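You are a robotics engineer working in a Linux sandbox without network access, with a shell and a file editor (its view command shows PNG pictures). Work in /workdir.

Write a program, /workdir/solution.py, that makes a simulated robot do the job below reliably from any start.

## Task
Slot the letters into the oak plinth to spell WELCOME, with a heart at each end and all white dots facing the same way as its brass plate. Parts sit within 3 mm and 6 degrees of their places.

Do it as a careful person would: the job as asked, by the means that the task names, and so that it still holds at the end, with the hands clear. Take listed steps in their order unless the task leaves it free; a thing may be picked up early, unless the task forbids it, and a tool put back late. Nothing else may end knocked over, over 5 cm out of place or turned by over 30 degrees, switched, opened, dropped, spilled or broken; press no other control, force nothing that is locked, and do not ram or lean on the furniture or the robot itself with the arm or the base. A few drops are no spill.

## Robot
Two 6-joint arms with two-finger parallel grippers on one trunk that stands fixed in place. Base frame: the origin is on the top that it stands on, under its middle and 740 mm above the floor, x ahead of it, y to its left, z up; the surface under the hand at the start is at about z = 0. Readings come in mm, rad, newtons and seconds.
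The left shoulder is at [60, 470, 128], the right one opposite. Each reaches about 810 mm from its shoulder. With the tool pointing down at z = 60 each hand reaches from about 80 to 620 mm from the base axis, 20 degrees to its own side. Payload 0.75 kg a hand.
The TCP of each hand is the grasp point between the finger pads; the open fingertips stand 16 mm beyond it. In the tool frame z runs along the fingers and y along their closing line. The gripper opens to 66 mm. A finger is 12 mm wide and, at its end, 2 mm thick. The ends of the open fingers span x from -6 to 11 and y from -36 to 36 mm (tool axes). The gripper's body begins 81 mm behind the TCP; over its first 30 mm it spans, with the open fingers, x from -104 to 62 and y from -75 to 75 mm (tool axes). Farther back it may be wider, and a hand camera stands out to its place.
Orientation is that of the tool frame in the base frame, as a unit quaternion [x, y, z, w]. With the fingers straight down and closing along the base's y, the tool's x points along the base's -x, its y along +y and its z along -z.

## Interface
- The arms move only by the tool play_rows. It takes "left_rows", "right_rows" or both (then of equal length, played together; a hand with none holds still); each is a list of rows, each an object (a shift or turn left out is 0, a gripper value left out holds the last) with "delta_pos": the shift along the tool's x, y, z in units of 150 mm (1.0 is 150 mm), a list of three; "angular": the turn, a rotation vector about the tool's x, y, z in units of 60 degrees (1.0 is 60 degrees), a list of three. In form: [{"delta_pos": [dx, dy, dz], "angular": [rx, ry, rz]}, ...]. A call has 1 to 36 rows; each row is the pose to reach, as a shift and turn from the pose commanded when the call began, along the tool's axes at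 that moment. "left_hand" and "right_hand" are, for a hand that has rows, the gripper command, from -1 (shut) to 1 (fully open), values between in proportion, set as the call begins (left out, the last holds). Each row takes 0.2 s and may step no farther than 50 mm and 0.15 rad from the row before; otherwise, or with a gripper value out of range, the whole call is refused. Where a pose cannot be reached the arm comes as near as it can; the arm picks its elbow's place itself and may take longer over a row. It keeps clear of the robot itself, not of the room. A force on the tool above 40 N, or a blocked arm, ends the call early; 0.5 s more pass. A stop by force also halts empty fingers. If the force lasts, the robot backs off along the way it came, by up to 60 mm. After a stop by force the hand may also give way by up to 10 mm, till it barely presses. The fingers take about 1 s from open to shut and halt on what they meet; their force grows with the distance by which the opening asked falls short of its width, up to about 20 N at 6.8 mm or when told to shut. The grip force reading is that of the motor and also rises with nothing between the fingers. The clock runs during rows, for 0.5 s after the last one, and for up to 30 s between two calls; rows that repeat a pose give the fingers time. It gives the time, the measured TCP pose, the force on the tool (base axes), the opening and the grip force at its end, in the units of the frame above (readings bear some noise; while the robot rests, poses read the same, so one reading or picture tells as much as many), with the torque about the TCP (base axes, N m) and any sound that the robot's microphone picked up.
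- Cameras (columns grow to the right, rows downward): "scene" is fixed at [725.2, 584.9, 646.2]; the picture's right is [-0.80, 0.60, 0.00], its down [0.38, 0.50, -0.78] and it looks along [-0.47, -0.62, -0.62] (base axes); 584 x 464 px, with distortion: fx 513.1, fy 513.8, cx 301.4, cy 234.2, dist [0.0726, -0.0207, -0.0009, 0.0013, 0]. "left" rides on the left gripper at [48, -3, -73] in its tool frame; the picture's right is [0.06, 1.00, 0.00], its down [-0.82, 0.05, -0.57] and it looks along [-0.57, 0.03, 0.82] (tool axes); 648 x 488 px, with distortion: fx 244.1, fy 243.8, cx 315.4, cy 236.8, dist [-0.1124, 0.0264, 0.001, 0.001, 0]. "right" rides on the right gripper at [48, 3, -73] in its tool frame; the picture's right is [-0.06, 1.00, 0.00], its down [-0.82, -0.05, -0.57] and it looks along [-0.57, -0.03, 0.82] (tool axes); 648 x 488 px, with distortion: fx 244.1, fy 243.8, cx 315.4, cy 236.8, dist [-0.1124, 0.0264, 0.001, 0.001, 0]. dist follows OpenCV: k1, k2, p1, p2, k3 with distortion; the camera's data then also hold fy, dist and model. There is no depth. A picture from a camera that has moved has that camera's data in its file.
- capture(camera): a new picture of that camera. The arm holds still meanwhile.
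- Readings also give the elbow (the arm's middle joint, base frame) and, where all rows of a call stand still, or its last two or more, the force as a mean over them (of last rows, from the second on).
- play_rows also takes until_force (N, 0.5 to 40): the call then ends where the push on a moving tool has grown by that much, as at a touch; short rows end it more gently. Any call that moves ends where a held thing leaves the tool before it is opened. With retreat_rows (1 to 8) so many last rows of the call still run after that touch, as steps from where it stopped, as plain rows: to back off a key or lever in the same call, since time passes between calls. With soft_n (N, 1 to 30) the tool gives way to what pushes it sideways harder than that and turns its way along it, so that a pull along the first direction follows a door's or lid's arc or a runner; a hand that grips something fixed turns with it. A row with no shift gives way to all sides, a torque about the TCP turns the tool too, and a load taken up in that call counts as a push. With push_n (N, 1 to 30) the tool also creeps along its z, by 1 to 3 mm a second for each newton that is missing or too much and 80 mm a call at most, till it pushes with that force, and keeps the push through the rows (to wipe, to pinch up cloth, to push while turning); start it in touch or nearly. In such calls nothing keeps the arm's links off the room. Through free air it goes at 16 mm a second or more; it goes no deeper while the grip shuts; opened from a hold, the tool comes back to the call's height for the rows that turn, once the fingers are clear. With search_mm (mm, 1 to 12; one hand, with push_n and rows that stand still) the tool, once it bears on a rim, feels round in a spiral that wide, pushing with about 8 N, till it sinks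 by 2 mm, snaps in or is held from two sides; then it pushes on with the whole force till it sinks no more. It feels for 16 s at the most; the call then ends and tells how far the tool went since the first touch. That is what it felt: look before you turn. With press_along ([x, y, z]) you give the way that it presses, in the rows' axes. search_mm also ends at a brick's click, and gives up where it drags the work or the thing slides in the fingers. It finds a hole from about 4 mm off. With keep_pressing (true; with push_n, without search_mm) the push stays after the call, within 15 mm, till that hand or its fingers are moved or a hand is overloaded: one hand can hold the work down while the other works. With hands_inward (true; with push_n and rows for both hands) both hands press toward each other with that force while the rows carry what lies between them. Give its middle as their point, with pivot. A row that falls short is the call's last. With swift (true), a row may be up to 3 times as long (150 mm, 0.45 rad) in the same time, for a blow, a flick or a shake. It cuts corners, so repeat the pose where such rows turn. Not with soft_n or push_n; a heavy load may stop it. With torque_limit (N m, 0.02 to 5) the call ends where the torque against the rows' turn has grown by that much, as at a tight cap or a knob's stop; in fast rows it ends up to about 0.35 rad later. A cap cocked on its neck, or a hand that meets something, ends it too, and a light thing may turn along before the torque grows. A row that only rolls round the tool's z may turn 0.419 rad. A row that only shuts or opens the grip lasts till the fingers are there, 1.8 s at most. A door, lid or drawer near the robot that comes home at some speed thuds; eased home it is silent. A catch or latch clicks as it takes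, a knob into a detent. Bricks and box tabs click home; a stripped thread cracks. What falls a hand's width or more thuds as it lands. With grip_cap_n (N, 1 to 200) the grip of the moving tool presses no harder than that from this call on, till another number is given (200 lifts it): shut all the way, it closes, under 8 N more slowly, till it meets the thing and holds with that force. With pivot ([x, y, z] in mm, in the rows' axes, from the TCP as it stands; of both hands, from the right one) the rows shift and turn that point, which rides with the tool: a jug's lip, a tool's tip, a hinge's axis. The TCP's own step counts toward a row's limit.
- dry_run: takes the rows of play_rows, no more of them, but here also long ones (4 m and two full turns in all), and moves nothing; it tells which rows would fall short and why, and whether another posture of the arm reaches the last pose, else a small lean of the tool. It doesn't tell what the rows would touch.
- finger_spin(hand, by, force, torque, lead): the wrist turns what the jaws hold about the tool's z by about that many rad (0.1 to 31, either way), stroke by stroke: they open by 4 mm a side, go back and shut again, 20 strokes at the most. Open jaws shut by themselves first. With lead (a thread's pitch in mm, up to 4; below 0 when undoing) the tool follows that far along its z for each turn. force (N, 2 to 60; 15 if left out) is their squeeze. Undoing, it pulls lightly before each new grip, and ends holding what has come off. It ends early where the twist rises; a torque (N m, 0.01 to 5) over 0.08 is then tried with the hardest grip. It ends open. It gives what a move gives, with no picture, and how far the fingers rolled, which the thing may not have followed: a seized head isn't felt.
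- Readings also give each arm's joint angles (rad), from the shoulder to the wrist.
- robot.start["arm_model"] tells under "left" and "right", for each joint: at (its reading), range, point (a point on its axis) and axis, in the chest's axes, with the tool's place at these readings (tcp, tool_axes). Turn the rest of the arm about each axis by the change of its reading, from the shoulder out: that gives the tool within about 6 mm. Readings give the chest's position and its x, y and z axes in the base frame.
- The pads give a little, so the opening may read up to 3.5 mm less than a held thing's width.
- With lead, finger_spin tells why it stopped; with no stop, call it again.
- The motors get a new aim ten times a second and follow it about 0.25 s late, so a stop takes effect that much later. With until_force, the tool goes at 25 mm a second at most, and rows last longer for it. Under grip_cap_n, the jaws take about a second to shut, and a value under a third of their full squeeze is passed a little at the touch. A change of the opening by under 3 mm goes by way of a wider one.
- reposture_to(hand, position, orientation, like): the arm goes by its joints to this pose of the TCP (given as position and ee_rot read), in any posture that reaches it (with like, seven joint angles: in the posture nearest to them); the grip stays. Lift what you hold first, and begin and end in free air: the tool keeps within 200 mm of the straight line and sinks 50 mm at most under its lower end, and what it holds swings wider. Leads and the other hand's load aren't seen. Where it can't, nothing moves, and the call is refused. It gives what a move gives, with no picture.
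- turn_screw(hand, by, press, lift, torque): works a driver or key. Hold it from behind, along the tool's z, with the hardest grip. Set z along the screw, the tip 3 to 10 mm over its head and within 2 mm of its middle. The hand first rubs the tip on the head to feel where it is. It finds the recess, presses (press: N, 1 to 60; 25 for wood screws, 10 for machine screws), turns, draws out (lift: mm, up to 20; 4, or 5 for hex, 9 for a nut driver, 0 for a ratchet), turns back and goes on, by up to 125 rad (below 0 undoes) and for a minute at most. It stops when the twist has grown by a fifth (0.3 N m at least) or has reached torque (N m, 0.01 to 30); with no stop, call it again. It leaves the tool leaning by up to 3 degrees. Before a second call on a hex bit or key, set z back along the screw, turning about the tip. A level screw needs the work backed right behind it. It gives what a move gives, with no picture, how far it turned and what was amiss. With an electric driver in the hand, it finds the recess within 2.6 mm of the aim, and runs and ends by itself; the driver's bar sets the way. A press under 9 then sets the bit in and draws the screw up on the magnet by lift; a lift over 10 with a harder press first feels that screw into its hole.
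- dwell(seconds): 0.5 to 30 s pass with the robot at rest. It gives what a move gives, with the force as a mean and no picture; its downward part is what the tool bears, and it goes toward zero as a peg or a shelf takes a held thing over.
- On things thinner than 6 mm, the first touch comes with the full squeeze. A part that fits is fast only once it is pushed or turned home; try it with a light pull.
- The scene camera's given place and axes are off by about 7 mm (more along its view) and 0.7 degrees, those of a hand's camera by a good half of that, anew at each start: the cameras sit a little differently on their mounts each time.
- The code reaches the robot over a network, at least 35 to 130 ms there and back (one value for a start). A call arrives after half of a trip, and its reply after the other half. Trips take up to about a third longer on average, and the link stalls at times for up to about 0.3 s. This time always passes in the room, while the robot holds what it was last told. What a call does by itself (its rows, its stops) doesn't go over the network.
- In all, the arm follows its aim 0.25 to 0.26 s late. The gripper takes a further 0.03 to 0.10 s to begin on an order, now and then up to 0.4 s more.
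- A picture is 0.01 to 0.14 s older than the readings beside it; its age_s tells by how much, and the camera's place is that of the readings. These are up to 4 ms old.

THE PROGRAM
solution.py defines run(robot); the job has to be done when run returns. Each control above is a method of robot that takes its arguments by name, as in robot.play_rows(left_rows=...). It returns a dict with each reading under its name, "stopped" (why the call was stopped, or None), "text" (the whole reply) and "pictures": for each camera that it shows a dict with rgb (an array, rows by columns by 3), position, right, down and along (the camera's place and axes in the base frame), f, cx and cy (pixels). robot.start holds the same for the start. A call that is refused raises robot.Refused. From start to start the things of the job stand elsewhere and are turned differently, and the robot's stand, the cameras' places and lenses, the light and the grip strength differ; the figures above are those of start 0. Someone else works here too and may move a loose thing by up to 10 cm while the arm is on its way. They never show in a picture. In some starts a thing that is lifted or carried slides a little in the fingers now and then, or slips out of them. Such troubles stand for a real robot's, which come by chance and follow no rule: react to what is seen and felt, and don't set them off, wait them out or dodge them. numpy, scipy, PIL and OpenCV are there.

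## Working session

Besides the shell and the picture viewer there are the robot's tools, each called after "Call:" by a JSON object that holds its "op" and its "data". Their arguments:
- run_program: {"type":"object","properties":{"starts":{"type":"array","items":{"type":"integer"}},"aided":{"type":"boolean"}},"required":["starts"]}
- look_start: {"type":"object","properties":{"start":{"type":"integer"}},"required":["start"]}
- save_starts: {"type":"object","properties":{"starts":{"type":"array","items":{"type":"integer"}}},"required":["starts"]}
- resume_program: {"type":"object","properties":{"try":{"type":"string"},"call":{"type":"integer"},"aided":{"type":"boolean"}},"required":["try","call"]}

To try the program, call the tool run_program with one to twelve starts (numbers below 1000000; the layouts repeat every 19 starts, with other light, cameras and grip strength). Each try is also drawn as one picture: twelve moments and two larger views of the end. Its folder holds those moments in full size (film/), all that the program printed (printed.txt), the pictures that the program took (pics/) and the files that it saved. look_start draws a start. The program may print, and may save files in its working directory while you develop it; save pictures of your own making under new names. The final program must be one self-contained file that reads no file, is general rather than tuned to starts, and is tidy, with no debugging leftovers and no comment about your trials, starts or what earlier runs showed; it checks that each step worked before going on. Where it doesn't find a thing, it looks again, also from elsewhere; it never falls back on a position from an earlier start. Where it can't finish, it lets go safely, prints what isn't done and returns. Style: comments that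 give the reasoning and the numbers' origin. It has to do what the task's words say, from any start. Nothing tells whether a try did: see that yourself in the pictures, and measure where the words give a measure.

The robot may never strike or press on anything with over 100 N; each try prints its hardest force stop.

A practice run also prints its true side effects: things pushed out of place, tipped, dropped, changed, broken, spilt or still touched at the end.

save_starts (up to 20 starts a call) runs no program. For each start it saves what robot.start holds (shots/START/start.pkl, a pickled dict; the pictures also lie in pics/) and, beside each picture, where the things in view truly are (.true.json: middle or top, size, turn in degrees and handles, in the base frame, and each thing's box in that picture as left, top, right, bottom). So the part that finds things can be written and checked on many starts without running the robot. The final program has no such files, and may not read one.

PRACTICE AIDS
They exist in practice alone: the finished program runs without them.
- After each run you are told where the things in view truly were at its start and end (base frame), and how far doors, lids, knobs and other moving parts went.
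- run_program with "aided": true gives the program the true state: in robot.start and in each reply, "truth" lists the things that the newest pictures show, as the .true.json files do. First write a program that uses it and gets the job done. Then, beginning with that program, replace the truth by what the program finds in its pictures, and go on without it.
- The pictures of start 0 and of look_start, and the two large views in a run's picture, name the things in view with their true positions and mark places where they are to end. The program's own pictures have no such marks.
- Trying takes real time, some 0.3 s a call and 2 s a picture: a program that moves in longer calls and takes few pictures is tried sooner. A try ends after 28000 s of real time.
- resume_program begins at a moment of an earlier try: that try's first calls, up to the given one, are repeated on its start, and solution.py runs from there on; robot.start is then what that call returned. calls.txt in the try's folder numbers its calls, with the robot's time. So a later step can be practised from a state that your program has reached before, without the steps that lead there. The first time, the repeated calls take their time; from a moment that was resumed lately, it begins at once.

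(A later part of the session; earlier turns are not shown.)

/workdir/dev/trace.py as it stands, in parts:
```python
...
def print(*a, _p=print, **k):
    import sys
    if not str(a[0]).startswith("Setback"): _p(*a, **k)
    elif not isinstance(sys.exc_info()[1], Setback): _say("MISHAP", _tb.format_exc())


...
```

```bash
cd /workdir && cmp solution.py dev/final_v4.py && for d in runs/03[1-4]_*; do cmp -s $d/solution.py solution.py || echo differs $d; done; cat > /tmp/meas.py <<'E'
import numpy as np
# plinth; then heart W E L C O M E heart as listed in the replies: x y z yaw
D={
380:"509 -91 80|469 -316 47 80|479 -259 56 80|490 -203 56 80|500 -147 56 80|509 -92 56 80|519 -35 56 79|529 21 56 80|539 78 56 79|549 134 47 79",
381:"414 -113 92|424 -340 47 92|422 -284 56 92|418 -227 56 92|417 -170 56 92|414 -113 56 93|412 -55 56 92|410 1 56 93|407 58 56 92|404 114 47 92",
382:"506 -70 -96|480 -297 47 -97|525 100 56 -96|487 -239 56 -96|512 -14 56 -97|505 -70 56 -97|499 -127 56 -96|493 -183 56 -96|519 43 56 -97|531 156 47 -96",
383:"437 -123 97|465 -349 47 98|458 -293 56 97|452 -236 56 97|444 -180 56 98|437 -124 56 97|431 -66 56 98|423 -10 56 97|416 46 56 97|410 102 47 97",
384:"448 -32 88|439 -260 47 88|442 -202 56 88|444 -146 56 87|446 -89 56 88|448 -32 56 87|451 25 56 88|453 82 56 88|454 140 56 88|458 196 47 88",
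385:"558 -175 109|630 -391 47 108|612 -336 56 108|594 -282 56 109|575 -228 56 109|558 -174 56 109|539 -121 56 109|521 -66 56 109|504 -12 56 108|485 42 47 108",
386:"511 -149 92|520 -377 47 92|517 -321 56 92|516 -263 56 92|513 -207 56 92|511 -150 56 92|508 -92 56 93|507 -35 56 92|503 22 56 92|502 79 47 92",
387:"532 -131 86|517 -359 47 86|521 -302 56 87|525 -245 56 87|528 -188 56 86|533 -131 56 87|536 -74 56 87|539 -18 56 86|543 40 56 86|547 96 47 86",
388:"339 -82 89|337 -310 47 90|337 -253 56 90|338 -196 56 90|339 -139 56 89|339 -82 56 89|339 -25 56 89|340 32 56 89|341 89 56 89|341 145 47 89",
389:"531 -141 105|592 -362 47 106|577 -305 56 105|561 -251 56 105|547 -196 56 105|531 -141 56 105|516 -87 56 106|501 -31 56 105|487 23 56 105|471 78 47 105",
390:"529 -134 85|509 -360 47 85|514 -303 56 85|519 -247 56 85|524 -190 56 85|529 -134 56 86|534 -76 56 85|539 -19 56 85|544 37 56 85|549 93 47 85",
391:"491 -93 80|453 -317 47 80|462 -262 56 81|472 -204 56 80|481 -148 56 80|491 -92 56 80|500 -36 56 80|510 20 56 80|519 76 56 81|529 132 47 80",
392:"479 -99 82|447 -325 47 82|455 -267 56 82|463 -212 56 82|471 -155 56 82|479 -99 56 81|487 -42 56 82|495 15 56 81|504 70 56 82|512 127 47 82",
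393:"477 -83 92|487 -311 47 92|484 -254 56 93|482 -197 56 92|479 -141 56 92|477 -83 56 92|476 -26 56 92|473 30 56 92|471 87 56 93|468 145 47 93",
394:"396 -33 91|399 -261 47 91|398 -204 56 90|398 -147 56 91|397 -90 56 91|396 -34 56 91|396 24 56 91|395 81 56 91|394 138 56 91|394 194 47 91",
395:"500 -77 83|472 -303 47 83|479 -246 56 83|486 -190 56 83|492 -134 56 83|499 -78 56 83|507 -21 56 83|514 36 56 83|521 92 56 83|527 149 47 83",
396:"376 -121 94|393 -349 47 94|389 -292 56 94|385 -234 56 94|380 -177 56 94|375 -122 56 94|371 -64 56 94|368 -7 56 94|363 49 56 94|359 106 47 93",
397:"416 -73 91|422 -301 47 92|421 -244 56 92|420 -187 56 91|418 -131 56 91|417 -73 56 92|415 -17 56 92|413 41 56 91|412 97 56 91|410 154 47 91",
398:"534 -104 -96|511 -331 47 -96|551 66 56 -96|517 -274 56 -96|539 -48 56 -96|534 -104 56 -96|529 -161 56 -95|523 -218 56 -95|545 10 56 -95|556 123 47 -96"}
N="♥WELCOME♥"
for s,t in D.items():
    r=[np.array(x.split(),float) for x in t.split('|')]; p,P=r[0],np.array(r[1:])
    best=[]
    for dy in (0,)+tuple(np.linspace(-.5,.5,11)):   # the plinth's turn is told to a whole degree
        a=np.radians(p[2]+dy); u=np.array([np.cos(a),np.sin(a)])
        k=np.round((P[:,:2]-p[:2])@u/57); best.append(np.linalg.norm(P[:,:2]-p[:2]-57*k[:,None]*u,axis=1).max())
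    print(s,''.join(N[i] for i in np.argsort(k)),sorted(k)==list(range(-4,5)),'mm %.1f (%.1f)'%(best[0],min(best)),'deg',np.abs(P[:,3]-p[2]).max(),'z ok',list(P[:,2])==[47]+[56]*7+[47])
E
python /tmp/meas.py; cat runs/03[1-4]_*/printed.txt | sort | uniq -c | sort -rn; for d in runs/03[1-4]_*; do grep -l "slid" $d/printed.txt; done | wc -l; ls runs/033_start394/pics | grep -c png; grep -c dry_run runs/033_start394/calls.txt runs/034_start397/calls.txt
```

```text
380 ♥WELCOME♥ True mm 1.0 (1.0) deg 1.0 z ok True
381 ♥WELCOME♥ True mm 2.2 (1.1) deg 1.0 z ok True
382 ♥WELCOME♥ True mm 2.2 (1.0) deg 1.0 z ok True
383 ♥WELCOME♥ True mm 1.5 (1.4) deg 1.0 z ok True
384 ♥WELCOME♥ True mm 2.0 (1.3) deg 1.0 z ok True
385 ♥WELCOME♥ True mm 2.3 (1.5) deg 1.0 z ok True
386 ♥WELCOME♥ True mm 2.0 (1.4) deg 1.0 z ok True
387 ♥WELCOME♥ True mm 1.2 (1.0) deg 1.0 z ok True
388 ♥WELCOME♥ True mm 2.2 (1.0) deg 1.0 z ok True
389 ♥WELCOME♥ True mm 2.1 (1.5) deg 1.0 z ok True
390 ♥WELCOME♥ True mm 1.4 (1.4) deg 1.0 z ok True
391 ♥WELCOME♥ True mm 1.8 (1.4) deg 1.0 z ok True
392 ♥WELCOME♥ True mm 1.4 (1.3) deg 1.0 z ok True
393 ♥WELCOME♥ True mm 2.0 (1.3) deg 1.0 z ok True
394 ♥WELCOME♥ True mm 2.2 (1.0) deg 1.0 z ok True
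395 ♥WELCOME♥ True mm 1.4 (1.4) deg 0.0 z ok True
396 ♥WELCOME♥ True mm 1.4 (1.4) deg 1.0 z ok True
397 ♥WELCOME♥ True mm 2.2 (1.1) deg 1.0 z ok True
398 ♥WELCOME♥ True mm 1.8 (0.9) deg 1.0 z ok True
     19 Done: all nine parts are seated.
      6 Setback: the C has slid in the fingers.
      4 Setback: the heart has slid in the fingers.
      3 Setback: the heart doesn't look as expected.
      3 Setback: the E doesn't look as expected.
      2 Setback: the W has slid in the fingers.
      2 Setback: the L doesn't go down.
      2 Setback: the E has slid in the fingers.
      1 Setback: the O has slipped out.
      1 Setback: the O doesn't look as expected.
      1 Setback: the M has slid in the fingers.
      1 Setback: the L doesn't look as expected.
      1 Setback: stopped in row 10 (right hand): the held thing left the tool; the commanded pose is now the measured one.
      1 Setback: something is in the hand's way.
8
133
runs/033_start394/calls.txt:459
runs/034_start397/calls.txt:384
```

View /workdir/runs/033_start394/film.png

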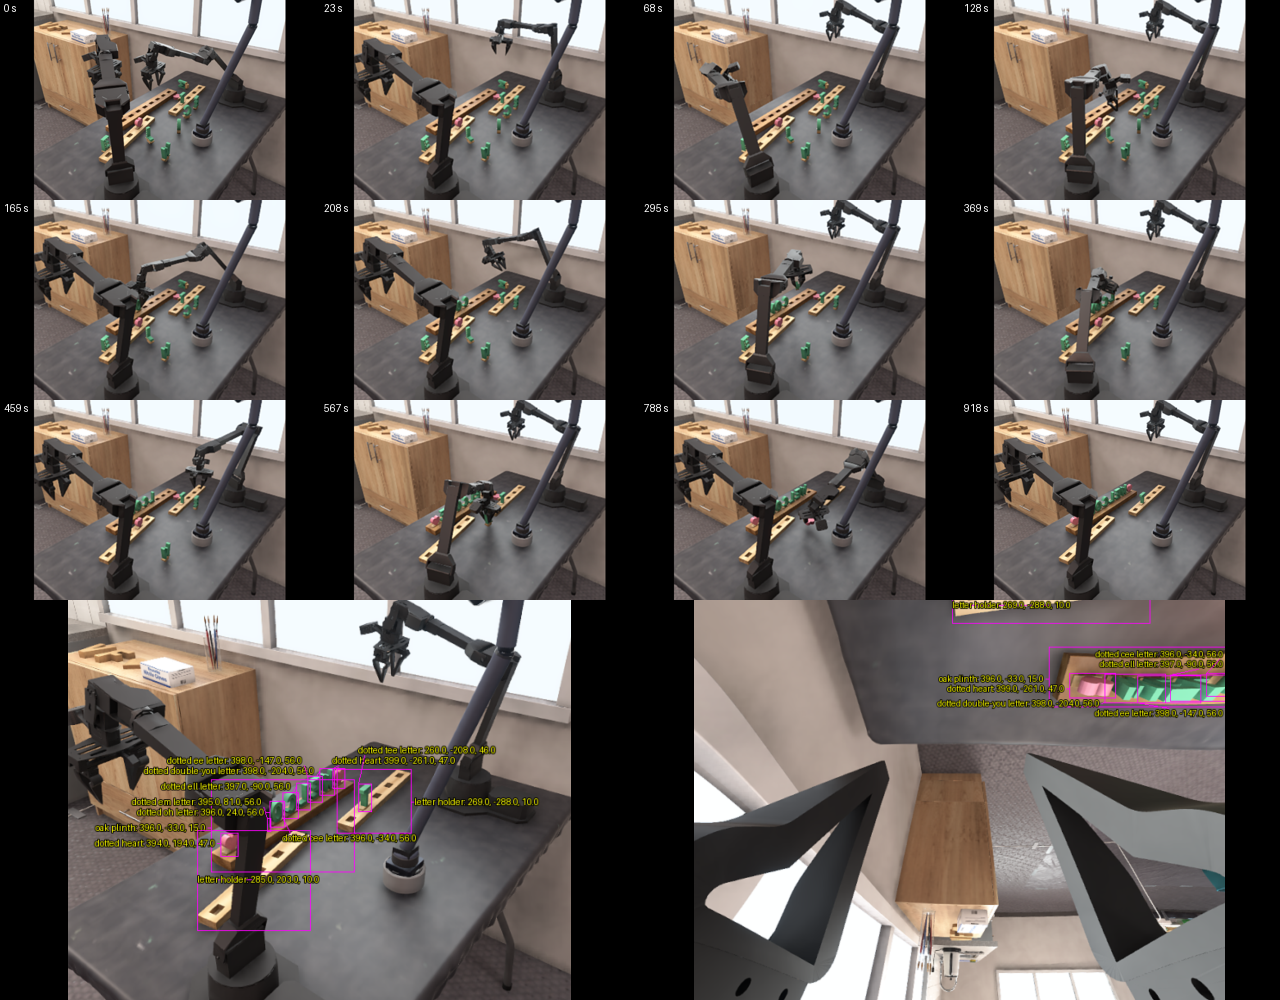

